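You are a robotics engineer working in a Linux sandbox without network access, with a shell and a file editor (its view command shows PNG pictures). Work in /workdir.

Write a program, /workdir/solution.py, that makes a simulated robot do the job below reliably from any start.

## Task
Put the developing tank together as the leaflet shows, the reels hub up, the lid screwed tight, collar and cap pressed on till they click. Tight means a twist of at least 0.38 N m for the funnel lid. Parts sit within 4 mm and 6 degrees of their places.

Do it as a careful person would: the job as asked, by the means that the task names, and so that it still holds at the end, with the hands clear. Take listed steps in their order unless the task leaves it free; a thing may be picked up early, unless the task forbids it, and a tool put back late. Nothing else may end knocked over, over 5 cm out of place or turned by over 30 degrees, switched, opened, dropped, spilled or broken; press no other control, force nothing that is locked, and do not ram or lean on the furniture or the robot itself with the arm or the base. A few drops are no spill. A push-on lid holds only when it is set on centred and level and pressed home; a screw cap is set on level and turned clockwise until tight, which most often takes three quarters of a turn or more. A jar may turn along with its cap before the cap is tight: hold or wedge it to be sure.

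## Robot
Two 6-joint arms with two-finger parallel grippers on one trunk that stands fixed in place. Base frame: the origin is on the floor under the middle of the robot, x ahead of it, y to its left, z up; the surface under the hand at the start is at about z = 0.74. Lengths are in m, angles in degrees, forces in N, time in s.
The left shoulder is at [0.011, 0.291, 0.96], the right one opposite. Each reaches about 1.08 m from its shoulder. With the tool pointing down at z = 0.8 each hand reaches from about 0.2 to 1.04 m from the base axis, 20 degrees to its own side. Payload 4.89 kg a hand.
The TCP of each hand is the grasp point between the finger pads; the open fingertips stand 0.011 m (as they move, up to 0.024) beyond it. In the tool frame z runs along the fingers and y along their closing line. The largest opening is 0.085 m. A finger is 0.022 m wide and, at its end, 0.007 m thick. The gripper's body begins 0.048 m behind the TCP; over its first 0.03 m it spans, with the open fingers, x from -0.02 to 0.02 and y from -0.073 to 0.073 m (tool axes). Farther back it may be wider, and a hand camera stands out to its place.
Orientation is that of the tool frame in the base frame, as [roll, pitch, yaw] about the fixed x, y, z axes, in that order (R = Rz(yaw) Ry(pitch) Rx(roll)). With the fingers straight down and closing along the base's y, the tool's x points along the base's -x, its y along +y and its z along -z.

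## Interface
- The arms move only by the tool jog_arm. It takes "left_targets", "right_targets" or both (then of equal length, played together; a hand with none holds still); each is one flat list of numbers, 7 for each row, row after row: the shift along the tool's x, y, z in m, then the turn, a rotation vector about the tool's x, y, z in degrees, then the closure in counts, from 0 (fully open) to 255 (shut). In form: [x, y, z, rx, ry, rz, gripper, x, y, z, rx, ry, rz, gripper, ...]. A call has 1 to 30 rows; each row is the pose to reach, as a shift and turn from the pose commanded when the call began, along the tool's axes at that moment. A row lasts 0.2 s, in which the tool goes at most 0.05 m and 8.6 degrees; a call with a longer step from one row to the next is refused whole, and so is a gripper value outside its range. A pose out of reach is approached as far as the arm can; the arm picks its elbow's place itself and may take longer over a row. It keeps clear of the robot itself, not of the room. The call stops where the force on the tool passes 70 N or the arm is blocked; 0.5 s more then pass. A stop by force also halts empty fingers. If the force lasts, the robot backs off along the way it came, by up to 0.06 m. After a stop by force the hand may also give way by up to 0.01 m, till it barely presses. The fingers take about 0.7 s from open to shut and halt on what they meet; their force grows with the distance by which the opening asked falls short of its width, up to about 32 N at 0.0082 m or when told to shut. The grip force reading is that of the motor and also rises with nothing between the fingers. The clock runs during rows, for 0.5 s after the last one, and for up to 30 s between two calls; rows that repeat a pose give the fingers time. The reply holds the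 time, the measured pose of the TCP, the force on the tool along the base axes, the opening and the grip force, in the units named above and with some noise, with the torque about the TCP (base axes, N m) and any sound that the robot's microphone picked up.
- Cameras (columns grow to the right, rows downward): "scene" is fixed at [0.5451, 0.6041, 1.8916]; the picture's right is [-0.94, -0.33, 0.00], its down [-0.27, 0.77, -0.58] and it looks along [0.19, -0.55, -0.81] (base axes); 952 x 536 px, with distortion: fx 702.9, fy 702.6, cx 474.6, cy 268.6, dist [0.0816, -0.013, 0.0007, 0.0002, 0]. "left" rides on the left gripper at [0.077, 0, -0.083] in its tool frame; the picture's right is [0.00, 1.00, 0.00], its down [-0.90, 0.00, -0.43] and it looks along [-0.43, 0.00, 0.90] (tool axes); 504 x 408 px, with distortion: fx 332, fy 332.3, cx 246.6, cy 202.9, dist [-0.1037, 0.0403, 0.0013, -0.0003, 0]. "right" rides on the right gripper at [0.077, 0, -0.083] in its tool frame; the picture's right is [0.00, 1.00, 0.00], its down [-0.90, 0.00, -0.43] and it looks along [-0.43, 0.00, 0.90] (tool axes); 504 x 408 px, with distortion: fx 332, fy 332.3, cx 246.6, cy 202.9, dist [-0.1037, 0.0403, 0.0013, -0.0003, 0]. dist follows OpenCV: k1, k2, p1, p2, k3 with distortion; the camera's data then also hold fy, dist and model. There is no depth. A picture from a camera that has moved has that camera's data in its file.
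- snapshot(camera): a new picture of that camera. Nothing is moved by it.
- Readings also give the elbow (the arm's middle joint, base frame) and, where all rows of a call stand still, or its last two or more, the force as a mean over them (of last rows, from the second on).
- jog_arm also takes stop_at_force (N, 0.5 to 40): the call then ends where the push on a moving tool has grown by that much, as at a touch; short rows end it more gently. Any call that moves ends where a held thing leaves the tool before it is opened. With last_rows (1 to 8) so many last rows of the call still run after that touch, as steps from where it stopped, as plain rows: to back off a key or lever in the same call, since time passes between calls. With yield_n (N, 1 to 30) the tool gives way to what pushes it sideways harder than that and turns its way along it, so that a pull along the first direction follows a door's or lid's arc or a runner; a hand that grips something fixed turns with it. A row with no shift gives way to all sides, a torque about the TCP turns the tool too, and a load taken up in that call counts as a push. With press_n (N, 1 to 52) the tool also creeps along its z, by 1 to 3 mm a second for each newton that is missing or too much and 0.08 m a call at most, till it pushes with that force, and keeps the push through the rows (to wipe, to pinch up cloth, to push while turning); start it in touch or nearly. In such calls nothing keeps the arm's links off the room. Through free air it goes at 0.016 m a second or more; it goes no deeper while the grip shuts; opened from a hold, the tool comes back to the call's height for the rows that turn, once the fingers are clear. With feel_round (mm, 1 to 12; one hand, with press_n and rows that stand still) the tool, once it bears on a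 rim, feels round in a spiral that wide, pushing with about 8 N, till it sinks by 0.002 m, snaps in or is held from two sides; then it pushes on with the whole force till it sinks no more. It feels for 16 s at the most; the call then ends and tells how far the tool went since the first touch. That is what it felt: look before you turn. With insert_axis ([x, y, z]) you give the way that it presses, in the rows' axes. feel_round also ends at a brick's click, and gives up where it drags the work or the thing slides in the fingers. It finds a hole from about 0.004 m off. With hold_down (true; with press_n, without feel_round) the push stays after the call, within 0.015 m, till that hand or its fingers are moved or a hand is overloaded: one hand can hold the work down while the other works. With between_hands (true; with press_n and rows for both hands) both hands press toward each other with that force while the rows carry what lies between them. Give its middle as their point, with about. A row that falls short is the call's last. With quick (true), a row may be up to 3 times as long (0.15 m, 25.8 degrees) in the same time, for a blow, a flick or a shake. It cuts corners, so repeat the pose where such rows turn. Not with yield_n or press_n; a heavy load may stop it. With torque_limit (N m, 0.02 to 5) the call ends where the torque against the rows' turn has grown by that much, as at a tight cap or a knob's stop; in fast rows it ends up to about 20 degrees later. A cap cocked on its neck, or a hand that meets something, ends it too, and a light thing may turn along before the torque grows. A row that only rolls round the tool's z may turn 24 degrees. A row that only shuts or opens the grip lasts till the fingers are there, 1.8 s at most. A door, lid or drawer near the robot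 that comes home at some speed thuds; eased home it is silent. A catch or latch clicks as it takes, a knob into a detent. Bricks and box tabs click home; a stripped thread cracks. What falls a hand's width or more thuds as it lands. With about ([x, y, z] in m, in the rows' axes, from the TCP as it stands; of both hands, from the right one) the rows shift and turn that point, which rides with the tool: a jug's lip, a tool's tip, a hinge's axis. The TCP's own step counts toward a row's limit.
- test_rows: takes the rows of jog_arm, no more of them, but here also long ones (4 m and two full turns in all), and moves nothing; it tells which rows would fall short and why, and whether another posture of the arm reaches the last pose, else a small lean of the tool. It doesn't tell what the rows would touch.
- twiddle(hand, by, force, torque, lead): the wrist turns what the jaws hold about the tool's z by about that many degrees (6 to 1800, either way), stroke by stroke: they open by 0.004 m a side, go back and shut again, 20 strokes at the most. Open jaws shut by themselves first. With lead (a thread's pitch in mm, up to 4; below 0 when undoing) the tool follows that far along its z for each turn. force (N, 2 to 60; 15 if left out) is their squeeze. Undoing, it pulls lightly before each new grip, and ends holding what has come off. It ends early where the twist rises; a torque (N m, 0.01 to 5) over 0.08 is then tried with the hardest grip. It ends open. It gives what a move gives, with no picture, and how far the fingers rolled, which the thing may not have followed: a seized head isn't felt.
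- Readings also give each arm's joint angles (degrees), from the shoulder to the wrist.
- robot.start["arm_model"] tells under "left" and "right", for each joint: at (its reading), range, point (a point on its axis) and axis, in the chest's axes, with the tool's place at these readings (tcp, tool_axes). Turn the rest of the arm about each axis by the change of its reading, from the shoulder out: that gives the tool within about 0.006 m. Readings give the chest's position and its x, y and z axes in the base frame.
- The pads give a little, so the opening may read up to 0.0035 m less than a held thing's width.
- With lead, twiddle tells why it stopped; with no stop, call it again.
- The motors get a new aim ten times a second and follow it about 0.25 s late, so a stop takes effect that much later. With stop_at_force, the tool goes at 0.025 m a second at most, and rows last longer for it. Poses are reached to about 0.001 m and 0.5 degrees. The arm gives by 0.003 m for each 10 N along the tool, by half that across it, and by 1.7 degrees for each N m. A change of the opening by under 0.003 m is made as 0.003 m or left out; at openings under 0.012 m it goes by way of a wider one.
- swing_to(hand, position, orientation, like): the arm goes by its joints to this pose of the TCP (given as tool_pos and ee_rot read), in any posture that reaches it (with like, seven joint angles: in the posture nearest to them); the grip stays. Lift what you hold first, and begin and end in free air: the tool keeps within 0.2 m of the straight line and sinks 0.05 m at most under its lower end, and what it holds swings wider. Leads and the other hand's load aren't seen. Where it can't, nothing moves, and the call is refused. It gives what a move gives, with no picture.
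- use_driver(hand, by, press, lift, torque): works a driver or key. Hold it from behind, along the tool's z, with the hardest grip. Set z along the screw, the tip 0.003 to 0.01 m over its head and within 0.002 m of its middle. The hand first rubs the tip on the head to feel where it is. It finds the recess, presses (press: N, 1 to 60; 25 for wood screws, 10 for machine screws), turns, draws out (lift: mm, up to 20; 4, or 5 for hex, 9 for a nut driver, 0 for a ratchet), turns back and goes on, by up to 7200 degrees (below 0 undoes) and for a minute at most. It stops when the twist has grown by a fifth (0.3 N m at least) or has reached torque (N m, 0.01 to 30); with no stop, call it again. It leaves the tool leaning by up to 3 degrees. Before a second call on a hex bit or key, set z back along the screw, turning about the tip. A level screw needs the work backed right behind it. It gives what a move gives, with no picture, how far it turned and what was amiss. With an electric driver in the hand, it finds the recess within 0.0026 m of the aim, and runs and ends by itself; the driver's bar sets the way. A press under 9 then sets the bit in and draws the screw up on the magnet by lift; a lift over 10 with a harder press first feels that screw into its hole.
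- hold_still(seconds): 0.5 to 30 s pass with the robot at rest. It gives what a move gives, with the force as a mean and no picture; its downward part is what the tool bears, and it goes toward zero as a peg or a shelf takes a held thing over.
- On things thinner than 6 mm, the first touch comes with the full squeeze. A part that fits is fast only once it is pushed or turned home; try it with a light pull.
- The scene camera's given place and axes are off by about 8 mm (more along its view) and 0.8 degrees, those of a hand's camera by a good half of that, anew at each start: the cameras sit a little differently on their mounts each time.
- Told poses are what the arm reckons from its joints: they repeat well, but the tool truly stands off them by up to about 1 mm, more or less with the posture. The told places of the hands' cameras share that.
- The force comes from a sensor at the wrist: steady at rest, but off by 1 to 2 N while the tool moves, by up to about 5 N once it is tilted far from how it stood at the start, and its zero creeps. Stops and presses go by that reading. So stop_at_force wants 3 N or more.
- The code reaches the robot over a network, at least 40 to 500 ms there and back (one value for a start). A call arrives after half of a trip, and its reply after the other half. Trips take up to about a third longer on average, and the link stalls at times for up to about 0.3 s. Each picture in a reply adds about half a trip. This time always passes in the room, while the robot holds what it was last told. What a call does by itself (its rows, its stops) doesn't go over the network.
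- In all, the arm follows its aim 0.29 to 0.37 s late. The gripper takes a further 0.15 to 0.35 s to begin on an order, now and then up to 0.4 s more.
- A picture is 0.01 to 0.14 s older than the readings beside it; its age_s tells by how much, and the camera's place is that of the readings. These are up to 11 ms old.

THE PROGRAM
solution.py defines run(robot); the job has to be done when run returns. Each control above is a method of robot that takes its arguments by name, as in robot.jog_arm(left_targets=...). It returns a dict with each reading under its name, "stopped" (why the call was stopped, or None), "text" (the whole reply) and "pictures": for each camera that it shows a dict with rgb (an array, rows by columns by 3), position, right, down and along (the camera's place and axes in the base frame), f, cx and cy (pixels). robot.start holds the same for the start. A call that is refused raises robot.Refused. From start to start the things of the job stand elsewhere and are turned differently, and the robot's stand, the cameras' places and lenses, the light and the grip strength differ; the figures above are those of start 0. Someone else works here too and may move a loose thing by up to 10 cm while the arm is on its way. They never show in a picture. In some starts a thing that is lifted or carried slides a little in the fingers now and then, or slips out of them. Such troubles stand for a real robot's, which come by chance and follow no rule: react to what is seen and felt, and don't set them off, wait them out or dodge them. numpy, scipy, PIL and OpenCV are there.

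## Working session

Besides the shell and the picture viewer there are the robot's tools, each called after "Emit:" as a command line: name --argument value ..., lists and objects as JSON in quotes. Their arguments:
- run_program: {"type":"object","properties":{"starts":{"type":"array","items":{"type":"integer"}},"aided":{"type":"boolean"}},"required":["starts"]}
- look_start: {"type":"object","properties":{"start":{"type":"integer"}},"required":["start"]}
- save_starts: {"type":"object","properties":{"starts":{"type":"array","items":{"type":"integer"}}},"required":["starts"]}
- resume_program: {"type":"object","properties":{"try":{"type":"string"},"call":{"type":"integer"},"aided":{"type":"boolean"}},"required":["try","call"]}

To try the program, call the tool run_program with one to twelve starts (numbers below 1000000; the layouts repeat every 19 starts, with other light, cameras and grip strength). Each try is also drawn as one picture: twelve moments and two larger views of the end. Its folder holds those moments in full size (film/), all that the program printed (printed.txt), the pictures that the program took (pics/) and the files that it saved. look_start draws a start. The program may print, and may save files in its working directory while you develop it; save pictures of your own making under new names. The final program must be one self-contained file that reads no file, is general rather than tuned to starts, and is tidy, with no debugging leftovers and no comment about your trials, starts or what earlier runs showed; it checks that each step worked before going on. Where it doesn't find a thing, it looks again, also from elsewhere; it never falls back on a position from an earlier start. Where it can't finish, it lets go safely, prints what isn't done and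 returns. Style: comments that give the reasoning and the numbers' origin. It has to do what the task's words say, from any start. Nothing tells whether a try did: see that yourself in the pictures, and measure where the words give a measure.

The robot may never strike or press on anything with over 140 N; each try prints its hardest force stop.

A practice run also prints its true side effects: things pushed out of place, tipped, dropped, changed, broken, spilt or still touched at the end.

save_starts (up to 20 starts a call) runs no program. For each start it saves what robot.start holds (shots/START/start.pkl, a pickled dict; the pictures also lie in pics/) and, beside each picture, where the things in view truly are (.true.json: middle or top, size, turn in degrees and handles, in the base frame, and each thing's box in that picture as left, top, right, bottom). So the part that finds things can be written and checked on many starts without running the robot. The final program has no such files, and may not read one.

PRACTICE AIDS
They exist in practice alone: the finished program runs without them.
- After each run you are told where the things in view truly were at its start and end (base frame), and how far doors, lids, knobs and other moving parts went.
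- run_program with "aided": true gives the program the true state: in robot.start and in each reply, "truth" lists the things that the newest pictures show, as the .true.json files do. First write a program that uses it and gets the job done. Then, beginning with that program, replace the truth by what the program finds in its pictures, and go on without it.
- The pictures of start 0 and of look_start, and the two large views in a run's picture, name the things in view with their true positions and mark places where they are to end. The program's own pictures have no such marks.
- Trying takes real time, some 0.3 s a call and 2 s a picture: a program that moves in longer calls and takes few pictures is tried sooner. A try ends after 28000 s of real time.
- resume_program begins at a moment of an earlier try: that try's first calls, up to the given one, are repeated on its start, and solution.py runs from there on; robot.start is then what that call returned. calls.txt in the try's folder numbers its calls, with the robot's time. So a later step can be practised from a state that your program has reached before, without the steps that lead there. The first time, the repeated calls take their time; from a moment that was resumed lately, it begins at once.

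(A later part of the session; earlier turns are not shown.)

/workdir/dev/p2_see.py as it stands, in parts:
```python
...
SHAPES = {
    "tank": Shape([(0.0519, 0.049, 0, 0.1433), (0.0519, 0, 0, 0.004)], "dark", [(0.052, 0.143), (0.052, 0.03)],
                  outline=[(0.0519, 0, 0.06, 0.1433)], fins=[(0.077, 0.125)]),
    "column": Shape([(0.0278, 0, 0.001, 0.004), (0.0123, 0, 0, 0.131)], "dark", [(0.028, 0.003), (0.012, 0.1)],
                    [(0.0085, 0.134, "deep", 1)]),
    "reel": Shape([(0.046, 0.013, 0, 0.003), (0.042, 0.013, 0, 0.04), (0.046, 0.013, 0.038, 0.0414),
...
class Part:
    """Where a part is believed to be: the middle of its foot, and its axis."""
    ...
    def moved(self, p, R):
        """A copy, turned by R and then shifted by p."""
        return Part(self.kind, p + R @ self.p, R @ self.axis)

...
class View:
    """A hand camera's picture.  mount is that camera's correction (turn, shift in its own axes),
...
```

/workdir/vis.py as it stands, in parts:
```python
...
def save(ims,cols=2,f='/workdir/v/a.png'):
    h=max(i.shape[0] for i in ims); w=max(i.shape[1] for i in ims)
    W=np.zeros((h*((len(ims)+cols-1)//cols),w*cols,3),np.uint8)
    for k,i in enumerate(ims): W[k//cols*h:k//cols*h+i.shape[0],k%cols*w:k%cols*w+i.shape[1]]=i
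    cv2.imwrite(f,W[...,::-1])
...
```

```bash
cd /workdir; grep -v "view " runs/015_start8/log.txt | cut -c1-260
```

```text
    #1 r 0.5498 -0.5500 1.0997 -0.1 -0.0 F [ 0.  -0.2  0.9] T [0.03 0.   0.01] op 0.0851   
    #2 l 0.6790 0.4204 1.0998 0.0 -0.0 F [-0.2 -0.2  0.8] T [ 0.01 -0.03  0.02] op 0.0851   
    #4 l 0.9202 0.4001 1.0704 150.0 -25.2 F [-0.8 -0.3  0.1] T [-0.03 -0.08 -0.01] op 0.0851   
    #6 l 0.8807 0.1008 1.0691 135.1 -25.0 F [-0.2 -0.2 -0.3] T [-0.05 -0.04 -0.02] op 0.0851   
    #8 l 0.6795 0.1199 1.1007 0.2 -0.1 F [-0.1 -0.3  0.3] T [0.02 0.   0.  ] op 0.0851   
    #10 l 0.8002 0.2505 1.0010 -90.0 -0.0 F [-0.6 -0.3  0.2] T [ 0.   -0.08  0.01] op 0.0851   
    #12 l 0.5498 0.5497 1.1002 -0.0 0.1 F [ 0.2 -0.5  0.4] T [ 0.08  0.02 -0.01] op 0.0851   
    #13 r 0.6795 -0.4205 1.0999 -0.1 0.0 F [ 0.3 -0.3  0. ] T [ 0.05  0.04 -0.01] op 0.0851   
    #15 r 0.9200 -0.3983 1.0701 -150.0 -24.9 F [ 0.9 -0.6  0. ] T [0.13 0.12 0.08] op 0.0851   
    #17 r 0.8798 -0.1004 1.0684 -135.1 -25.1 F [ 1.1 -0.5  0.1] T [0.08 0.13 0.09] op 0.0851   
    #19 r 0.6793 -0.1209 1.1008 0.4 0.1 F [0.1 0.  0.1] T [0.02 0.01 0.  ] op 0.0851   
    #21 r 0.8003 -0.2507 1.0010 90.2 0.0 F [0.7 0.2 0.2] T [-0.04  0.1   0.02] op 0.0851   
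STEP column
    #23 r 0.5498 -0.5504 1.1002 -0.2 -0.2 F [0.3 0.2 0.6] T [-0.01  0.06 -0.01] op 0.0851   
    #24 l 0.9132 0.2010 0.9305 -0.2 -0.1 F [-0.5 -0.6  0.2] T [ 0.08 -0.09 -0.01] op 0.0493   
spot column [-0.69  0.71  0.  ] 1.0 0.91 ERR [ 0.46  1.58 -0.5 ] tilt 0
    #26 l 0.9123 0.2020 0.8722 -0.2 0.0 F [-0.3  0.1  0. ] T [-0.06 -0.03 -0.01] op 0.0493 {'stop_at_force': 5.0}  
    #27 l 0.9123 0.2020 0.8724 -0.2 0.0 F [-0.9 -0.6  0.7] T [ 0.04 -0.12 -0.01] op 0.025   
gripped column 0.025 [ 0.06 -0.44  0.  ] 0.79 0.54 ERR [ 0.52  0.79 -0.5 ] tilt 1
    #29 l 0.9127 0.2018 0.8928 -0.2 0.0 F [ 0.  -0.4 -0.3] T [ 0.06 -0.01 -0.01] op 0.025   
    #30 l 0.7110 -0.0566 1.0310 -20.9 -0.1 F [-0.7 -0.3  0.1] T [ 0.04 -0.1  -0.01] op 0.025   
load column 0.025 [-1.61  0.83 -0.  ] 0.78 0.23 full [ 3.56  1.49 -6.72] [ 1.16 -0.    0.01] 0.35 ERR [ 1.03  0.16 -0.9 ] tilt 1
spot tank [0.3  0.16 0.  ] 0.81 0.89 ERR [ 1.25  0.8  -0.35] tilt 0
    #32 l 0.7111 -0.0565 1.0307 -20.9 -0.1 F [-0.7 -0.4  0.4] T [ 0.03 -0.11 -0.02] op 0.025   
    #33 l 0.7110 -0.0563 0.8767 -20.9 0.2 F [-0.3 -0.9  0.7] T [ 0.09 -0.03  0.01] op 0.025 {'stop_at_force': 4.0} stopped in row 14 (left hand): the force on the tool changed by as much as was asked; the commanded pose now lies on the row's lin 
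lowered column 0.0043 0.004 [-0.3 -0.9  0.7]
    #34 l 0.7110 -0.0563 0.8767 -20.9 0.1 F [-0.5 -0.5  0.6] T [ 0.04 -0.07  0.  ] op 0.04   
    #35 l 0.7112 -0.0566 0.9447 -20.9 -0.2 F [-0.5  0.  -0.7] T [-0.05 -0.07 -0.04] op 0.04   
inspect column tank [0.73 0.4  0.  ] 0.79 0.87 part [ 1.12 -0.71  4.  ] 1.0 0.99 full [-0.07  0.53  0.24] 0.97
  truth [('tank', [0, 0], 0.74, 0), ('column', [1, -1], 0.744, 0)]
STEP reel
    #37 l 0.8720 0.0752 0.8529 -0.0 -0.1 F [-0.4 -0.6  0.1] T [ 0.04 -0.08 -0.01] op 0.0602   
spot reel [-0.18  1.15  0.  ] 1.0 0.89 ERR [0.96 1.65 0.5 ] tilt 0
    #39 l 0.8717 0.0766 0.8079 -0.0 -0.0 F [-0.4 -0.4  0.6] T [ 0.04 -0.05 -0.01] op 0.0602 {'stop_at_force': 5.0}  
    #40 l 0.8717 0.0766 0.8080 -0.0 -0.0 F [-0.4 -1.3  0.7] T [ 0.16 -0.06 -0.01] op 0.0339   
gripped reel 0.0339 [-0.14  0.97  0.  ] 0.64 0.78 ERR [0.82 1.81 0.5 ] tilt 0
    #42 l 0.8715 0.0769 0.8281 -0.0 -0.0 F [-0.8  0.1 -1.4] T [-0.05 -0.12 -0.03] op 0.0339   
    #43 l 0.7453 0.0233 0.9781 -12.4 -0.0 F [-0.5 -0.5 -0.5] T [ 0.04 -0.07  0.  ] op 0.0339   
load reel 0.0339 [-0.01  0.    0.  ] 0.65 0.77 full [-0.63 -0.01  0.42] [0.49 0.   0.  ] 0.78 ERR [0.66 2.39 0.6 ] tilt 0
spot tank [-0.88  0.61  0.  ] 0.7 0.98 ERR [ 1.11  1.82 -0.35] tilt 0
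column top [0.33 0.02 0.  ] [ 0.71 -1.09  4.  ] 1.0 1.0
    #45 l 0.7103 -0.0573 0.9669 -12.4 0.1 F [-0.4 -0.8  0.1] T [ 0.09 -0.06 -0.01] op 0.0339   
    #46 l 0.7107 -0.0573 0.8680 -12.4 -0.0 F [-1.  -0.3 -0.2] T [ 0.02 -0.13 -0.02] op 0.0339 {'stop_at_force': 4.0}  
lowered reel 0.06 0.06 [-1.  -0.3 -0.2]
    #47 l 0.7106 -0.0574 0.8679 -12.4 -0.0 F [-0.1  0.2  0.5] T [-0.03  0.01 -0.01] op 0.0429   
    #48 l 0.7107 -0.0573 0.9447 -12.4 0.1 F [-0.7 -0.6 -0.2] T [ 0.06 -0.08 -0.02] op 0.0429   
inspect reel tank [ 0.54 -0.55  0.  ] 0.8 0.82 part [ 1.07 -1.63  8.  ] 0.68 0.35 full [ 0.62 -0.37 -1.21] 0.34
  truth [('tank', [0, 0], 0.74, 0), ('column', [1, -1], 0.744, 0), ('reel', [2, -1], 0.748, 0)]
STEP reel
    #50 l 0.8592 0.4022 0.8507 -0.3 -0.1 F [-0.2 -0.2  0.1] T [-0.02 -0.04 -0.01] op 0.0602   
spot reel [-0.67  1.54  0.  ] 1.0 0.88 ERR [-0.38  1.51  0.5 ] tilt 0
    #52 l 0.8586 0.4032 0.8087 0.3 -0.1 F [-0.8 -0.5  0.8] T [ 0.05 -0.11 -0.01] op 0.0602 {'stop_at_force': 5.0}  
    #53 l 0.8586 0.4031 0.8088 0.2 -0.1 F [-0.5 -0.3  1. ] T [-0.01 -0.07 -0.01] op 0.0339   
gripped reel 0.0339 [0.53 1.32 0.  ] 0.65 0.78 ERR [0.15 1.18 0.5 ] tilt 0
    #55 l 0.8590 0.4034 0.8281 0.3 -0.1 F [-0.7 -0.3 -0.7] T [ 0.03 -0.09 -0.01] op 0.0339   
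    #56 l 0.7722 0.0030 0.9793 -34.9 0.1 F [-1.1  0.5 -0.3] T [-0.1  -0.14 -0.03] op 0.0339   
load reel 0.0339 [-0. -0. -0.] 0.64 0.73 full [-0.61  0.    0.37] [ 0.51 -0.    0.  ] 0.75 ERR [1.51 1.66 0.01] tilt 0
spot tank [-0.27 -0.34  0.  ] 0.67 1.0 ERR [ 1.39  0.92 -0.35] tilt 0
column top [0.3  0.27 0.  ] [ 1.01 -0.83  4.  ] 1.0 1.0
    #58 l 0.7100 -0.0579 0.9669 -34.9 0.2 F [-0.4 -0.1  0. ] T [ 0.   -0.05 -0.01] op 0.0339   
    #59 l 0.7102 -0.0578 0.8708 -34.9 0.1 F [-0.8 -0.4  1.3] T [ 0.02 -0.09 -0.01] op 0.0339 {'stop_at_force': 4.0} stopped in row 17 (left hand): the force on the tool changed by as much as was asked; the commanded pose now lies on the row's lin 
lowered reel 0.062 0.062 [-0.8 -0.4  1.3]
    #60 l 0.7102 -0.0578 0.8708 -34.9 0.1 F [-1.   0.1  0.7] T [-0.05 -0.15 -0.01] op 0.0429   
    #61 l 0.7104 -0.0578 0.9453 -34.9 -0.3 F [-0.9  0.  -0.4] T [-0.04 -0.15 -0.01] op 0.0429   
inspect reel tank [ 0.85 -0.1   0.  ] 0.78 0.9 part [ 1.34 -1.13 62.  ] 0.86 0.81 full [ 0.28 -0.28 -0.73] 0.81
  truth [('tank', [0, 0], 0.74, 0), ('column', [1, -1], 0.744, 0), ('reel', [1, -1], 0.802, 0), ('reel', [1, -1], 0.748, 0)]
STEP collar
    #63 l 0.8033 0.2975 0.8107 0.1 0.0 F [-0.3 -0.9  0.3] T [ 0.09 -0.03 -0.01] op 0.0602   
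spot collar [-0.55  1.02  0.  ] 1.0 0.91 ERR [0.74 1.5  1.2 ] tilt 0
    #65 l 0.8036 0.2983 0.7669 0.1 -0.0 F [-0.2 -0.4  0.3] T [ 0.03 -0.04 -0.01] op 0.0602 {'stop_at_force': 5.0}  
    #66 l 0.8036 0.2983 0.7670 0.1 -0.0 F [-0.4 -0.5  0.7] T [ 0.05 -0.08 -0.01] op 0.0365   
gripped collar 0.0365 [0.03 1.12 0.  ] 0.71 0.92 ERR [0.77 1.37 0.2 ] tilt 0
    #68 l 0.8035 0.2984 0.7864 0.1 -0.0 F [-0.7 -0.6 -0.5] T [ 0.05 -0.08  0.  ] op 0.0365   
    #69 l 0.7458 -0.0143 0.9334 -27.4 -0.0 F [-0.5 -0.1  0.3] T [ 0.   -0.06  0.01] op 0.0365   
load collar 0.0365 [ 0.18  0.02 -0.  ] 0.71 0.74 full [ 0.76 -0.02 -1.18] [1.01 0.   0.01] 0.97 ERR [0.45 0.57 1.6 ] tilt 0
spot tank [-0.28 -0.6   0.  ] 0.74 0.78 ERR [ 0.95  0.22 -0.35] tilt 0
column top [-0.22 -0.04  0.  ] [ 0.79 -0.87  4.  ] 1.0 1.0
    #71 l 0.7113 -0.0583 0.9245 -27.4 -0.1 F [-0.3 -0.4  0. ] T [ 0.03 -0.04 -0.01] op 0.0365   
    #72 l 0.7111 -0.0580 0.8847 -27.4 -0.1 F [-0.6 -0.2  1.1] T [ 0.   -0.08 -0.01] op 0.0365 {'stop_at_force': 4.0} stopped in row 12 (left hand): the force on the tool changed by as much as was asked; the commanded pose now lies on the row's lin 
lowered collar 0.1177 0.118 [-0.6 -0.2  1.1]
    #73 l 0.7111 -0.0580 0.8847 -27.4 -0.1 F [-0.4 -0.2  0.6] T [-0.01 -0.07  0.  ] op 0.0464   
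    #74 l 0.7108 -0.0583 0.8994 -27.4 0.3 F [-0.7 -0.1 -0.3] T [-0.04 -0.1  -0.03] op 0.0464   
    #75 l 0.7110 -0.0582 0.8993 -27.4 -0.2 F [-0.8 -0.5 -0.5] T [ 0.04 -0.1  -0.02] op 0.0291   
    #76 l 0.7117 -0.0586 0.8933 -27.4 0.4 F [-3.8  1.4 34.6] T [ 0.14  0.18 -0.01] op 0.0282 {'press_n': 35}  snap
pressed collar -0.0018458122905968821 snap
    #77 l 0.7114 -0.0586 0.8935 -27.4 0.1 F [-0.9  0.  16.9] T [ 0.09 -0.05 -0.02] op 0.0272   snap
    #78 l 0.7113 -0.0591 0.8938 -27.4 -0.1 F [-1.   0.4  7.8] T [ 0.04 -0.12 -0.02] op 0.0259   snap
    #79 l 0.7114 -0.0587 0.8939 -27.4 -0.1 F [-1.  -1.   5.3] T [-0.02 -0.13 -0.02] op 0.0259   snap
    #80 l 0.7117 -0.0588 0.8939 -27.4 -0.2 F [-1.   0.2  3.2] T [-0.04 -0.09 -0.01] op 0.0256   snap
    #81 l 0.7111 -0.0587 0.9420 -27.4 -0.2 F [-1.3  0.  -0.4] T [-0.05 -0.18  0.01] op 0.0291  stopped in row 2 (left hand): the held thing left the tool; the commanded pose is now the measured one snap
inspect collar tank [0.32 0.25 0.  ] 0.77 0.85 part [  1.29  -0.71 116.  ] 0.8 0.48 full [-0.85  0.17  3.54] 0.72
  truth [('tank', [0, 0], 0.74, 0), ('column', [1, -1], 0.744, 0), ('reel', [1, -2], 0.802, 0), ('reel', [1, -1], 0.748, 0), ('collar', [1, -1], 0.856, 0)]
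STEP lid
    #83 l 0.5499 0.5506 1.0996 -0.2 -0.1 F [-0.4 -0.4 -0.5] T [ 0.01 -0.06 -0.01] op 0.0851   snap
    #84 r 0.9118 -0.1231 0.8405 -0.1 -0.3 F [ 0.7 -0.4  1.1] T [ 0.06  0.09 -0.01] op 0.0752   
spot lid [-0.53 -0.01  0.  ] 1.0 0.9 ERR [-0.04  0.49  0.85] tilt 0
    #86 r 0.9107 -0.1236 0.7795 -0.1 -0.3 F [ 0.2 -0.2  1.1] T [ 0.01  0.01 -0.01] op 0.0752 {'stop_at_force': 5.0}  
    #87 r 0.9107 -0.1235 0.7797 -0.1 -0.3 F [ 0.2 -0.5  0.9] T [ 0.07  0.02 -0.01] op 0.0474   
gripped lid 0.0474 [-0.27  0.45  0.  ] 0.76 0.54 ERR [-0.31 -0.05  0.85] tilt 0
    #89 r 0.9111 -0.1234 0.7989 -0.1 0.1 F [ 0.5 -0.7 -1.4] T [ 0.09  0.05 -0.01] op 0.0474   
    #90 r 0.6902 -0.1561 0.9523 179.1 -0.1 F [ 0.8 -0.7 -0.8] T [ 0.11  0.12 -0.02] op 0.0474   
load lid 0.0474 [ 0.03 -0.04 -0.  ] 0.76 0.73 full [ 0.42 -0.03 -0.42] [-0.18  0.   -0.  ] 0.82 ERR [ 0.14 -0.56  1.45] tilt 0
spot tank [-1.03 -2.23  0.  ] 0.39 0.77 ERR [ 0.25 -1.75 -0.35] tilt 0
    #92 r 0.7114 -0.0591 0.9372 179.0 -0.1 F [ 0.1 -0.2 -0.4] T [ 0.01  0.02 -0.01] op 0.0474   
    #93 r 0.7112 -0.0585 0.9151 179.0 -0.2 F [-0.7 -1.2  1.3] T [0.11 0.01 0.  ] op 0.0474 {'stop_at_force': 4.0} stopped in row 12 (right hand): the force on the tool changed by as much as was asked; the commanded pose now lies on the row's li 
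lowered lid 0.1354 0.135 [-0.7 -1.2  1.3]
    #94 r 0.7121 -0.0590 0.9147 134.0 -0.1 F [ 0.1  1.7 11.1] T [0.06 0.2  0.03] op 0.0474 {'press_n': 12, 'torque_limit': 0.2}  
    #95 r 0.7114 -0.0574 0.9116 -36.0 0.2 F [-0.7 -0.6 49.1] T [-0.3   0.42  0.08] op 0.0474 {'press_n': 50, 'torque_limit': 0.1}  
    #96 r 0.7133 -0.0567 0.9114 -73.2 -0.0 F [ 0.9 -0.2  4.3] T [ 0.02  0.11 -0.09] op 0.0474 {'press_n': 50, 'torque_limit': 0.1} stopped in row 8 (right hand): the torque grew by the amount asked; the commanded pose is now the measured one 
    #97 r 0.7133 -0.0566 0.9114 -74.3 -0.0 F [-0.1 -0.5  2.4] T [ 0.11  0.01 -0.1 ] op 0.0474 {'press_n': 50, 'torque_limit': 0.1} stopped in row 2 (right hand): the torque grew by the amount asked; the commanded pose is now the measured one 
    #98 r 0.7135 -0.0564 0.9114 -77.1 -0.0 F [-0.2  0.   1.3] T [ 0.05  0.05 -0.07] op 0.0474 {'press_n': 50, 'torque_limit': 0.1} stopped in row 3 (right hand): the torque grew by the amount asked; the commanded pose is now the measured one 
    #99 r 0.7139 -0.0563 0.9115 -79.7 -0.0 F [-0.3 -0.1  1.5] T [ 0.07  0.05 -0.08] op 0.0474 {'press_n': 50, 'torque_limit': 0.1} stopped in row 3 (right hand): the torque grew by the amount asked; the commanded pose is now the measured one 
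    #100 r 0.7141 -0.0562 0.9115 -81.8 -0.0 F [ 0.5 -0.6  0.4] T [ 0.09 -0.03 -0.06] op 0.0474 {'press_n': 50, 'torque_limit': 0.1} stopped in row 2 (right hand): the torque grew by the amount asked; the commanded pose is now the measured one 
    #101 r 0.7141 -0.0561 0.9115 -84.1 -0.0 F [-0.2  0.1  1.7] T [ 0.05 -0.02 -0.09] op 0.0474 {'press_n': 50, 'torque_limit': 0.1} stopped in row 3 (right hand): the torque grew by the amount asked; the commanded pose is now the measured one 
    #102 r 0.7149 -0.0561 0.9113 -86.0 -0.0 F [ 0.1 -0.3  1.2] T [ 0.02  0.   -0.07] op 0.0474 {'press_n': 50, 'torque_limit': 0.1} stopped in row 3 (right hand): the torque grew by the amount asked; the commanded pose is now the measured one 
    #103 r 0.7151 -0.0558 0.9113 -91.1 -0.0 F [ 0.1 -0.4  1.4] T [ 0.05  0.   -0.07] op 0.0474 {'press_n': 50, 'torque_limit': 0.1} stopped in row 3 (right hand): the torque grew by the amount asked; the commanded pose is now the measured one 
    #104 r 0.7152 -0.0557 0.9113 -92.9 -0.0 F [ 0.8 -0.7  0.7] T [ 0.09  0.12 -0.06] op 0.0474 {'press_n': 50, 'torque_limit': 0.1} stopped in row 2 (right hand): the torque grew by the amount asked; the commanded pose is now the measured one 
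    #105 r 0.7160 -0.0554 0.9114 -98.8 -0.0 F [ 0.3 -0.7  1.9] T [ 0.    0.05 -0.06] op 0.0474 {'press_n': 50, 'torque_limit': 0.1} stopped in row 3 (right hand): the torque grew by the amount asked; the commanded pose is now the measured one 
    #106 r 0.7163 -0.0552 0.9114 -103.0 -0.0 F [-0.3 -0.2  1.6] T [ 0.07  0.02 -0.09] op 0.0474 {'press_n': 50, 'torque_limit': 0.1} stopped in row 3 (right hand): the torque grew by the amount asked; the commanded pose is now the measured one 
    #107 r 0.7172 -0.0548 0.9113 -108.5 -0.0 F [-0.2  0.1  1. ] T [ 0.02  0.01 -0.06] op 0.0474 {'press_n': 50, 'torque_limit': 0.1} stopped in row 3 (right hand): the torque grew by the amount asked; the commanded pose is now the measured one 
    #108 r 0.7177 -0.0546 0.9113 -111.9 -0.1 F [ 1.  -0.7 -0.1] T [ 0.09 -0.02  0.01] op 0.0474 {'press_n': 50, 'torque_limit': 0.1} stopped in row 3 (right hand): the torque grew by the amount asked; the commanded pose is now the measured one 
    #109 r 0.7181 -0.0544 0.9113 -114.1 -0.1 F [ 0.2 -0.1  1.3] T [-0.01 -0.03 -0.06] op 0.0474 {'press_n': 50, 'torque_limit': 0.1} stopped in row 3 (right hand): the torque grew by the amount asked; the commanded pose is now the measured one 
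    #110 r 0.7188 -0.0541 0.9113 -123.0 -0.1 F [ 0.4 -0.2  1.4] T [ 0.05  0.05 -0.06] op 0.0474 {'press_n': 50, 'torque_limit': 0.1} stopped in row 3 (right hand): the torque grew by the amount asked; the commanded pose is now the measured one 
    #111 r 0.5522 -0.5513 1.0999 0.2 -0.1 F [ 0.3 -0.2 -3.7] T [ 0.04  0.05 -0.02] op 0.0474   
```

```bash
cd /workdir; grep -v "view " runs/015_start0/log.txt | cut -c1-230 | sed -n '12,400p' | grep -v "{'stop_at_force': 5.0}  $" | awk '/STEP lid/{f=1} f||!/^    #/' | head -120
```

```text
STEP column
relay column right 15 20 [ 0.84 -0.11]
spot column [ 0.19 -0.2   0.  ] 1.0 0.76 ERR [ 0.35  0.03 -0.5 ] tilt 0
gripped column 0.0249 [-0.06 -0.38  0.  ] 0.83 0.84 ERR [ 0.24 -0.19 -0.5 ] tilt 0
set down 0.0004104987096091861
spot column [-0.27  0.32  0.  ] 1.0 0.91 ERR [-0.2 -0.  -0.5] tilt 0
gripped column 0.0244 [-0.05 -0.91  0.  ] 0.74 0.78 ERR [-0.26 -0.02 -0.5 ] tilt 0
load column 0.0241 [ 0.3   0.15 -0.  ] 0.73 0.24 full [13.97  0.43 -8.84] [-2.59 -0.    0.05] 0.36 ERR [ 1.7  -1.22  0.61] tilt 2
spot tank [ 0.08 -0.53  0.  ] 0.8 1.0 ERR [-0.15 -0.52 -0.35] tilt 0
lowered column 0.0059 0.004 [1.4 0.  1. ]
inspect column tank [0.06 0.76 0.  ] 0.76 1.0 part [-1.72  2.    4.  ] 1.0 1.0 full [-2.81  1.19  1.64] 1.0
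  truth [('tank', [0, 0], 0.74, 0), ('column', [-1, 2], 0.744, 0)]
STEP reel
spot reel [0.23 0.06 0.  ] 1.0 0.9 ERR [ 0.54 -0.44  0.5 ] tilt 0
gripped reel 0.0339 [ 0.28 -0.19  0.  ] 0.63 0.88 ERR [ 0.83 -0.49  0.5 ] tilt 0
load reel 0.0339 [0.   0.02 0.  ] 0.62 0.79 full [-0.37  0.02  0.18] [ 0.33 -0.    0.  ] 0.8 ERR [ 0.15 -0.15 -0.1 ] tilt 0
spot tank [-0.28  0.17  0.  ] 0.69 1.0 ERR [ 0.63  0.41 -0.35] tilt 0
column top [ 0.11 -0.21  0.  ] [-1.67  1.03  4.  ] 1.0 1.0
lowered reel 0.0602 0.06 [ 0.3 -0.2 -0.1]
inspect reel tank [ 0.04 -0.22  0.  ] 0.77 1.0 part [3.87 3.68 8.  ] 0.61 0.22 full [1.69 2.61 8.12] 0.26
  truth [('tank', [0, 0], 0.74, 0), ('column', [-1, 1], 0.744, 0), ('reel', [-1, 0], 0.748, 0)]
STEP reel
relay reel left 0 0 [0.68 0.13]
spot reel [0.7  0.71 0.  ] 1.0 0.89 ERR [0.84 0.86 0.5 ] tilt 0
gripped reel 0.0336 [0.02 0.51 0.  ] 0.63 0.78 ERR [0.86 0.19 0.5 ] tilt 0
set down -9.725346002409374e-05
spot reel [-0.41 -0.52  0.  ] 1.0 0.9 ERR [0.47 0.07 0.5 ] tilt 0
gripped reel 0.0336 [ 0.05 -0.19  0.  ] 0.63 0.83 ERR [ 0.52 -0.49  0.5 ] tilt 0
load reel 0.0336 [0.01 0.01 0.  ] 0.62 0.82 full [-0.46 -0.01  0.39] [0.31 0.   0.  ] 0.82 ERR [-0.   -0.06  0.9 ] tilt 0
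spot tank [-0.26  0.01  0.  ] 0.67 1.0 ERR [ 0.41 -0.8  -0.35] tilt 0
column top [0.11 0.2  0.  ] [-1.56  1.23  4.  ] 1.0 1.0
lowered reel 0.0621 0.062 [ 0.  -0.2  0.8]
inspect reel tank [-0.2  -0.13  0.  ] 0.78 1.0 part [-1.9   1.12 62.  ] 0.82 0.79 full [-0.14 -0.16 -0.52] 0.77
  truth [('tank', [0, 0], 0.74, 0), ('column', [-1, 1], 0.744, 0), ('reel', [-1, 1], 0.748, 0), ('reel', [-1, 1], 0.802, 0)]
STEP collar
spot collar [0.24 0.05 0.  ] 1.0 0.92 ERR [0.84 0.31 1.2 ] tilt 0
gripped collar 0.0371 [ 0.03 -0.14  0.  ] 0.71 0.86 ERR [ 0.06 -0.53  0.2 ] tilt 0
load collar 0.0368 [ 0.21  0.01 -0.  ] 0.7 0.57 full [ 0.65 -0.01 -1.34] [1.54 0.   0.02] 0.94 ERR [ 0.36 -0.72  1.2 ] tilt 0
spot tank [0.8  1.25 0.  ] 0.74 0.7 ERR [ 1.02  0.32 -0.35] tilt 0
column top [-0.47 -0.48  0.  ] [-2.02  0.75  4.  ] 1.0 1.0
lowered collar 0.1175 0.118 [0.1 0.  1.5]
pressed collar -0.003345812290596828 snap
inspect collar tank [-0.45 -1.07  0.  ] 0.73 1.0 part [ -1.59  -1.03 116.  ] 0.75 0.59 full [-1.51 -0.98  3.21] 0.71
  truth [('tank', [0, 0], 0.74, 0), ('column', [-1, 0], 0.744, 0), ('reel', [-1, 0], 0.748, 0), ('reel', [-1, 0], 0.802, 0), ('collar', [-1, 0], 0.856, 0)]
STEP lid
relay lid right 0 10 [ 0.91 -0.28]
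    #104 r 0.9610 -0.2736 0.8427 0.1 10.0 F [0.2 0.2 0.6] T [-0.04  0.04 -0.01] op 0.0745   snap
spot lid [ 0.88 -0.27  0.  ] 1.0 0.87 ERR [1.16 0.24 0.85] tilt 0
    #106 r 0.9716 -0.2737 0.7824 0.1 10.0 F [0.3 0.3 0.4] T [-0.06  0.04 -0.02] op 0.0745 {'stop_at_force': 5.0}  snap
    #107 r 0.9720 -0.2733 0.7819 0.1 10.0 F [0.4 0.6 0.4] T [-0.08  0.02 -0.01] op 0.0476   snap
gripped lid 0.0476 [-0.36 -0.2   0.  ] 0.75 0.62 ERR [-0.2  -0.49  0.85] tilt 0
    #109 r 0.9722 -0.2734 0.8018 0.1 10.0 F [ 0.5  0.5 -0.7] T [-0.09  0.1  -0.02] op 0.0476   snap
    #110 r 0.9066 -0.2765 0.8023 29.7 10.2 F [ 0.6  0.  -0.1] T [ 0.    0.09 -0.01] op 0.0476   snap
    #111 r 0.9069 -0.2768 0.7819 29.8 10.0 F [0.9 0.3 0.9] T [-0.02  0.1  -0.02] op 0.0476 {'stop_at_force': 4.0} stopped in row 6 (right hand): the force on the tool changed by as much as was asked; the commanded pose now lies on
set down 6.106780529480105e-06
    #112 r 0.9068 -0.2768 0.7819 29.8 10.0 F [0.5 0.6 0.8] T [-0.1   0.08 -0.01] op 0.0745   snap
    #113 r 0.8966 -0.2824 0.8405 29.8 10.1 F [ 1.2  0.4 -0.2] T [-0.07  0.15 -0.02] op 0.0745   snap
    #114 r 0.9084 -0.2761 0.8412 29.9 -0.0 F [ 0.6 -0.4 -0.3] T [0.05 0.07 0.  ] op 0.0745   snap
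spot lid [-0.27  0.43  0.  ] 1.0 1.0 ERR [0.36 0.22 0.85] tilt 0
    #116 r 0.9082 -0.2754 0.7804 29.9 0.1 F [ 0.2 -0.1  0.1] T [0.01 0.04 0.  ] op 0.0745 {'stop_at_force': 5.0}  snap
    #117 r 0.9082 -0.2754 0.7807 29.9 0.1 F [ 0.  -0.2  0.3] T [0.   0.02 0.  ] op 0.0476   snap
gripped lid 0.0476 [ 0.23 -0.06  0.  ] 0.77 0.76 ERR [ 0.39 -0.49  0.85] tilt 0
    #119 r 0.9082 -0.2757 0.8006 29.9 0.1 F [ 0.4 -0.6 -0.9] T [0.07 0.08 0.  ] op 0.0476   snap
    #120 r 0.6957 -0.3034 0.9540 166.2 0.3 F [ 0.6  0.  -0.5] T [ 0.    0.11 -0.01] op 0.0473   snap
load lid 0.0473 [ 2.95 -2.8  -0.02] 0.78 0.16 full [ 0.05 -0.02  6.59] [ 0.04 -0.   -0.  ] 0.65 ERR [-0.43 -0.19  7.15] tilt 0
spot tank [-0.77  1.89  0.  ] 0.33 0.64 ERR [-0.2   1.13 -0.35] tilt 0
    #122 r 0.7382 -0.2094 0.9392 166.2 -0.1 F [ 0.7  0.4 -0.2] T [-0.07  0.13  0.01] op 0.0473   snap
    #123 r 0.7381 -0.2096 0.9228 166.2 -0.0 F [ 0.4 -0.1  1.3] T [-0.01  0.13  0.02] op 0.0473 {'stop_at_force': 4.0} stopped in row 9 (right hand): the force on the tool changed by as much as was asked; the commanded pose now lie
lowered lid 0.1421 0.135 [ 0.4 -0.1  1.3]
    #124 r 0.7380 -0.2095 0.9383 166.2 -0.1 F [ 0.2 -0.1 -1.1] T [-0.01  0.03 -0.01] op 0.0473   
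SETBACK the lid caught on the way in
    #125 r 0.6941 -0.3012 0.9537 166.7 0.2 F [ 0.5 -0.1 -0.2] T [0.   0.09 0.  ] op 0.0473   
load lid 0.0473 [ 2.86 -2.85 -0.01] 0.77 0.18 full [-0.1  -0.01  6.57] [ 0.41 -0.    0.  ] 0.59 ERR [-0.01 -0.03  7.85] tilt 0
spot tank [0. 0. 0.] 0.32 0.05 ERR [-14.2   -5.87  -0.35] tilt 0
    #127 r 0.6950 -0.3006 1.0936 166.7 0.1 F [ 0.6 -0.3 -0.3] T [ 0.03  0.09 -0.01] op 0.0473   
load lid 0.0473 [ 2.21 -2.44 -0.  ] 0.77 0.14 full [0.02 0.02 6.6 ] [ 0.15  0.   -0.  ] 0.77 ERR [-0.07  0.59  7.75] tilt 0
refound tank [13.78  5.83  0.  ] ERR [-0.42 -0.04 -0.35] tilt 0
SETBACK the tank wasn't where it had been
    #129 r 0.7094 -0.2962 0.9545 166.7 -0.0 F [0.1 0.3 0. ] T [-0.04  0.03  0.01] op 0.0473   
load lid 0.0473 [ 2.97 -2.85 -0.  ] 0.77 0.18 full [-0.09 -0.02  6.6 ] [0.35 0.   0.  ] 0.57 ERR [ 0.36 -0.01  8.65] tilt 0
spot tank [0.14 1.78 0.  ] 0.33 0.68 ERR [-0.28  1.74 -0.35] tilt 0
    #131 r 0.7520 -0.2015 0.9388 166.7 -0.0 F [ 0.4 -0.2 -0.4] T [-0.01  0.05  0.03] op 0.0473   
    #132 r 0.7511 -0.2009 0.9232 166.7 -0.0 F [-0.2 -0.7  0.6] T [0.06 0.03 0.01] op 0.0473 {'stop_at_force': 4.0} stopped in row 9 (right hand): the force on the tool changed by as much as was asked; the commanded pose now lies o
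lowered lid 0.1425 0.135 [-0.2 -0.7  0.6]
    #133 r 0.7513 -0.2011 0.9384 166.7 -0.0 F [ 0.5 -0.1 -0.3] T [ 0.    0.07 -0.03] op 0.0473   
SETBACK the lid caught on the way in
    #134 r 0.7096 -0.2950 0.9540 166.6 0.1 F [ 0.7  0.4 -0.6] T [-0.07  0.11  0.  ] op 0.0473   
load lid 0.0473 [ 2.7  -2.83 -0.  ] 0.77 0.15 full [-0.28 -0.02  6.69] [1.73 0.   0.02] 0.62 ERR [-0.47  0.19  8.15] tilt 0
spot tank [ 7.25 -0.29  0.  ] 0.35 0.74 ERR [-0.03  1.45 -0.35] tilt 0
    #136 r 0.7591 -0.2017 0.9390 167.1 -0.2 F [ 0.3  0.3 -0.2] T [-0.06  0.06 -0.01] op 0.0473   
    #137 r 0.7593 -0.2017 0.9231 167.1 -0.1 F [0.2 0.1 0.5] T [-0.06  0.05  0.  ] op 0.0473 {'stop_at_force': 4.0} stopped in row 9 (right hand): the force on the tool changed by as much as was asked; the commanded pose now lies o
lowered lid 0.1424 0.135 [0.2 0.1 0.5]
    #138 r 0.7589 -0.2019 0.9384 167.1 0.0 F [ 0.4 -0.3 -1.2] T [ 0.02  0.07 -0.01] op 0.0473   
SETBACK the lid caught on the way in
    #139 r 0.7164 -0.2950 0.9536 167.1 0.2 F [ 0.3  0.4 -0.4] T [-0.06  0.06 -0.03] op 0.0473   
load lid 0.0473 [ 3.07 -3.07 -0.01] 0.78 0.18 full [-0.41 -0.01  6.71] [ 1.85 -0.    0.03] 0.63 ERR [-0.71  0.2   7.75] tilt 0
spot tank [0.35 0.97 0.  ] 0.32 0.71 ERR [ 0.33  1.42 -0.35] tilt 0
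    #141 r 0.7594 -0.2004 0.9394 167.1 0.3 F [ 0.7 -0.4 -0.6] T [0.03 0.09 0.03] op 0.0473   
    #142 r 0.7594 -0.2008 0.9233 167.1 0.2 F [-0.3  0.9  0.9] T [-0.15  0.04 -0.02] op 0.0473 {'stop_at_force': 4.0} stopped in row 9 (right hand): the force on the tool changed by as much as was asked; the commanded pose now lies
lowered lid 0.1426 0.135 [-0.3  0.9  0.9]
    #143 r 0.7598 -0.2007 0.9387 167.1 -0.2 F [ 0.2 -0.2 -0.6] T [ 0.    0.04 -0.02] op 0.0473   
SETBACK the lid caught on the way in
    #144 r 0.7168 -0.2933 0.9549 166.7 0.1 F [ 0.2  0.1 -0.9] T [-0.04  0.04  0.  ] op 0.0473   
load lid 0.0473 [ 3.09 -2.98 -0.02] 0.79 0.15 full [-0.36 -0.01  6.73] [ 1.75 -0.    0.02] 0.63 ERR [-0.29  0.83  8.05] tilt 0
spot tank [0. 0. 0.] 0.33 0.0 ERR [ 9.33 -6.58 -0.35] tilt 0
    #146 r 0.7164 -0.2927 1.0949 166.7 0.1 F [ 0.4 -0.2 -0.4] T [ 0.02  0.06 -0.02] op 0.0473   
load lid 0.0473 [ 2.27 -2.61 -0.01] 0.77 0.13 full [ 0.04 -0.01  7.01] [ 0.16  0.   -0.  ] 0.78 ERR [-0.69  0.43  8.05] tilt 0
refound tank [-10.06   6.82   0.  ] ERR [-0.73  0.24 -0.35] tilt 0
SETBACK the tank wasn't where it had been
    #148 r 0.5496 -0.5498 1.0987 0.1 0.1 F [ 1.1  0.2 -0.2] T [-0.05  0.15 -0.01] op 0.0473   
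```

```bash
cd /workdir; grep -n "press_n" dev/e*.py | cut -c1-220
```

```text
dev/e5.py:5:        r=L.move(hold=8,press_n=f); L.p=L.mp.copy()
dev/e6.py:7:        r=rows(Rr,[[0,0,0,0,0,a] for a in (5,10,15,20,20,20)],press_n=10)
dev/e7.py:18:        r=rows(Rr,[[0,0,0,0,0,a] for a in (2,4,4,4)],press_n=6); lt=r['left_torque'],r['left_ft_force']
dev/e8.py:8:    rows(Rr,[[0,0,0,0,0,0]]*8,press_n=45)
dev/e8.py:10:        r=rows(Rr,[[0,0,0,0,0,a] for a in (2.5,5,5,5)],press_n=45)
dev/e9.py:27:        rows(Rr,[[0,0,0,0,0,0]]*8,press_n=f); show(Rr.snap(),'cap')
```

```bash
cd /workdir; cat vis.py; cat mont.py; grep -n -A1 "view " runs/015_start8/log.txt | grep -v "^--" | cut -c1-60 | paste - - | tail -32
```

```text
import pickle, json, numpy as np, cv2
exec(open('/workdir/dev/p1_arm.py').read()); exec(open('/workdir/dev/p2_see.py').read())
exec(open('/workdir/dev/p2b_find.py').read())
np.set_printoptions(precision=4,suppress=True,linewidth=200)
def truthparts(s):
    t={}
    for c in ('scene','left','right'):
        for x in json.load(open(f'/workdir/shots/{s%19}/pics/000_{c}.true.json'))['things']: t[(x['name'],tuple(x['centre']))]=x
    return [Part(x['name'].split()[-1],[*x['centre'][:2],TABLE]) for x in t.values() if x['name'].split()[-1] in SHAPES and 'leaflet' not in x['name']]
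def draw(view,parts,sights=(),scale=2,gamma=.7):
    im=(np.clip(view.rgb*.8,0,1)**gamma*255).astype(np.uint8); im=np.where(view.free[...,None]>0,im,im//2+np.array([0,0,90],np.uint8))
    im=cv2.resize(im,None,fx=scale,fy=scale,interpolation=cv2.INTER_CUBIC)
    for p in parts:
        e=Edges(p,view,[o for o in parts if o is not p])
        for u in e.uv: cv2.circle(im,tuple(np.clip(np.round((u+.5)*scale-.5),-9999,9999).astype(int)),1,(0,255,0),-1)
    for s in sights:
        if s.view is view:
            for u in s.uv: cv2.circle(im,tuple(np.round((u+.5)*scale-.5).astype(int)),1,(255,0,255),-1)
    return im
def save(ims,cols=2,f='/workdir/v/a.png'):
    h=max(i.shape[0] for i in ims); w=max(i.shape[1] for i in ims)
    W=np.zeros((h*((len(ims)+cols-1)//cols),w*cols,3),np.uint8)
    for k,i in enumerate(ims): W[k//cols*h:k//cols*h+i.shape[0],k%cols*w:k%cols*w+i.shape[1]]=i
    cv2.imwrite(f,W[...,::-1])
class FakeRobot: pass
def loadviews(f):
    st=int(f.split('start')[1].split('/')[0]); rb=FakeRobot(); rb.start=pickle.load(open(f'/workdir/shots/{st%19}/start.pkl','rb'))
    arms={k:Arm(rb,k) for k in ('left','right')}
    vs=[]
    for v in pickle.load(open(f,'rb')):
        a=arms[v['side']]; a.p,a.R,a.opening=v['p'],v['R'],v['opening']
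        w=View(v['pic'],a); w.side=v['side']; w.truth=v.get('truth'); w.pic=v['pic']; vs.append(w)
    return vs,{k:a.mount for k,a in arms.items()}
import sys,glob
from PIL import Image, ImageDraw
def mont(fs,out='v/a.png',cols=3,scale=1.25,gamma=1.0):
    ims=[Image.open(f).convert('RGB') for f in fs]
    w,h=int(504*scale),int(408*scale)
    W=Image.new('RGB',(w*cols,h*((len(ims)+cols-1)//cols)))
    for k,(im,f) in enumerate(zip(ims,fs)):
        if gamma!=1: im=im.point(lambda v:int(255*(v/255)**gamma))
        s=min(w/im.width,h/im.height)
        im=im.resize((int(im.width*s),int(im.height*s)),Image.LANCZOS)
        ImageDraw.Draw(im).text((4,4),f.split('/')[-1],fill=(255,255,0))
        W.paste(im,((k%cols)*w,(k//cols)*h))
    W.save(out)
if __name__=='__main__':
    import argparse
    a=argparse.ArgumentParser(); a.add_argument('fs',nargs='+'); a.add_argument('-c',type=int,default=3); a.add_argument('-s',type=float,default=1.25); a.add_argument('-g',type=float,default=1.0); a.add_argument('-o',default='v/a.png')
    a=a.parse_args(); mont(a.fs,a.o,a.c,a.s,a.g)
3:    view 0 #3	4-    #4 l 0.9202 0.4001 1.0704 150.0 -25.2 F [-0.8 -0.3  0.
5:    view 1 #5	6-    #6 l 0.8807 0.1008 1.0691 135.1 -25.0 F [-0.2 -0.2 -0.
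7:    view 2 #7	8-    #8 l 0.6795 0.1199 1.1007 0.2 -0.1 F [-0.1 -0.3  0.3] 
9:    view 3 #9	10-    #10 l 0.8002 0.2505 1.0010 -90.0 -0.0 F [-0.6 -0.3  0
11:    view 4 #11	12-    #12 l 0.5498 0.5497 1.1002 -0.0 0.1 F [ 0.2 -0.5  0.4
14:    view 5 #14	15-    #15 r 0.9200 -0.3983 1.0701 -150.0 -24.9 F [ 0.9 -0.6
16:    view 6 #16	17-    #17 r 0.8798 -0.1004 1.0684 -135.1 -25.1 F [ 1.1 -0.5
18:    view 7 #18	19-    #19 r 0.6793 -0.1209 1.1008 0.4 0.1 F [0.1 0.  0.1] T
20:    view 8 #20	21-    #21 r 0.8003 -0.2507 1.0010 90.2 0.0 F [0.7 0.2 0.2] 
22:    view 9 #22	23-STEP column
26:    view 10 #25	27-spot column [-0.69  0.71  0.  ] 1.0 0.91 ERR [ 0.46  1.58
30:    view 11 #28	31-gripped column 0.025 [ 0.06 -0.44  0.  ] 0.79 0.54 ERR [ 
34:    view 12 #31	35-load column 0.025 [-1.61  0.83 -0.  ] 0.78 0.23 full [ 3.
42:    view 13 #36	43-inspect column tank [0.73 0.4  0.  ] 0.79 0.87 part [ 1.1
47:    view 14 #38	48-spot reel [-0.18  1.15  0.  ] 1.0 0.89 ERR [0.96 1.65 0.5
51:    view 15 #41	52-gripped reel 0.0339 [-0.14  0.97  0.  ] 0.64 0.78 ERR [0.
55:    view 16 #44	56-load reel 0.0339 [-0.01  0.    0.  ] 0.65 0.77 full [-0.6
64:    view 17 #49	65-inspect reel tank [ 0.54 -0.55  0.  ] 0.8 0.82 part [ 1.0
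69:    view 18 #51	70-spot reel [-0.67  1.54  0.  ] 1.0 0.88 ERR [-0.38  1.51  
73:    view 19 #54	74-gripped reel 0.0339 [0.53 1.32 0.  ] 0.65 0.78 ERR [0.15 
77:    view 20 #57	78-load reel 0.0339 [-0. -0. -0.] 0.64 0.73 full [-0.61  0. 
86:    view 21 #62	87-inspect reel tank [ 0.85 -0.1   0.  ] 0.78 0.9 part [ 1.3
91:    view 22 #64	92-spot collar [-0.55  1.02  0.  ] 1.0 0.91 ERR [0.74 1.5  1
95:    view 23 #67	96-gripped collar 0.0365 [0.03 1.12 0.  ] 0.71 0.92 ERR [0.7
99:    view 24 #70	100-load collar 0.0365 [ 0.18  0.02 -0.  ] 0.71 0.74 full [ 
116:    view 25 #82	117-inspect collar tank [0.32 0.25 0.  ] 0.77 0.85 part [  1
122:    view 26 #85	123-spot lid [-0.53 -0.01  0.  ] 1.0 0.9 ERR [-0.04  0.49  0
126:    view 27 #88	127-gripped lid 0.0474 [-0.27  0.45  0.  ] 0.76 0.54 ERR [-0
130:    view 28 #91	131-load lid 0.0474 [ 0.03 -0.04 -0.  ] 0.76 0.73 full [ 0.4
```

```bash
cd /workdir; cat >> vis.py <<'E'
def lv(f,idx=None):
    """views of a debug run (new format)"""
    class A: pass
    out=[]
    for i,v in enumerate(pickle.load(open(f if f.endswith('pkl') else f'/workdir/runs/{f}/views.pkl','rb'))):
        if idx is not None and i not in idx: out.append(None); continue
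        a=A(); a.mount,a.opening,a.p,a.R,a.camera_at,a.camera_axes=v['mount'],v['opening'],v['p'],v['R'],v['at'],v['axes']
        w=View(v['pic'],a); w.truth=v['truth']; w.pic=v['pic']; w.call=v['call']; w.load=v['load'] and Part(*v['load']).moved(a.p,a.R); out.append(w)
    return out
def tparts(w):
    return [Part(t['name'].split()[-1],[*t['centre'][:2],t['foot_top_z'][0]]) for t in w.truth if t['name'].split()[-1] in SHAPES]
def raw(w,scale=1.25,gamma=.6,text=''):
    im=cv2.resize((np.clip(w.rgb*.8,0,1)**gamma*255).astype(np.uint8),None,fx=scale,fy=scale,interpolation=cv2.INTER_CUBIC)
    cv2.putText(im,text,(4,16),0,.5,(255,255,0),1); return im
if __name__=='__main__':
    import sys
    idx=[int(a) for a in sys.argv[2].split(',')]; V=lv(sys.argv[1],idx); sc=float(sys.argv[3]) if len(sys.argv)>3 else 1.25
    save([raw(V[i],sc,text=f'{i} #{V[i].call}') for i in idx],cols=int(sys.argv[4]) if len(sys.argv)>4 else 3)
E
python3 vis.py 015_start8 11,12,13,16,17,21,24,25,28
```

```text
(no output)
```

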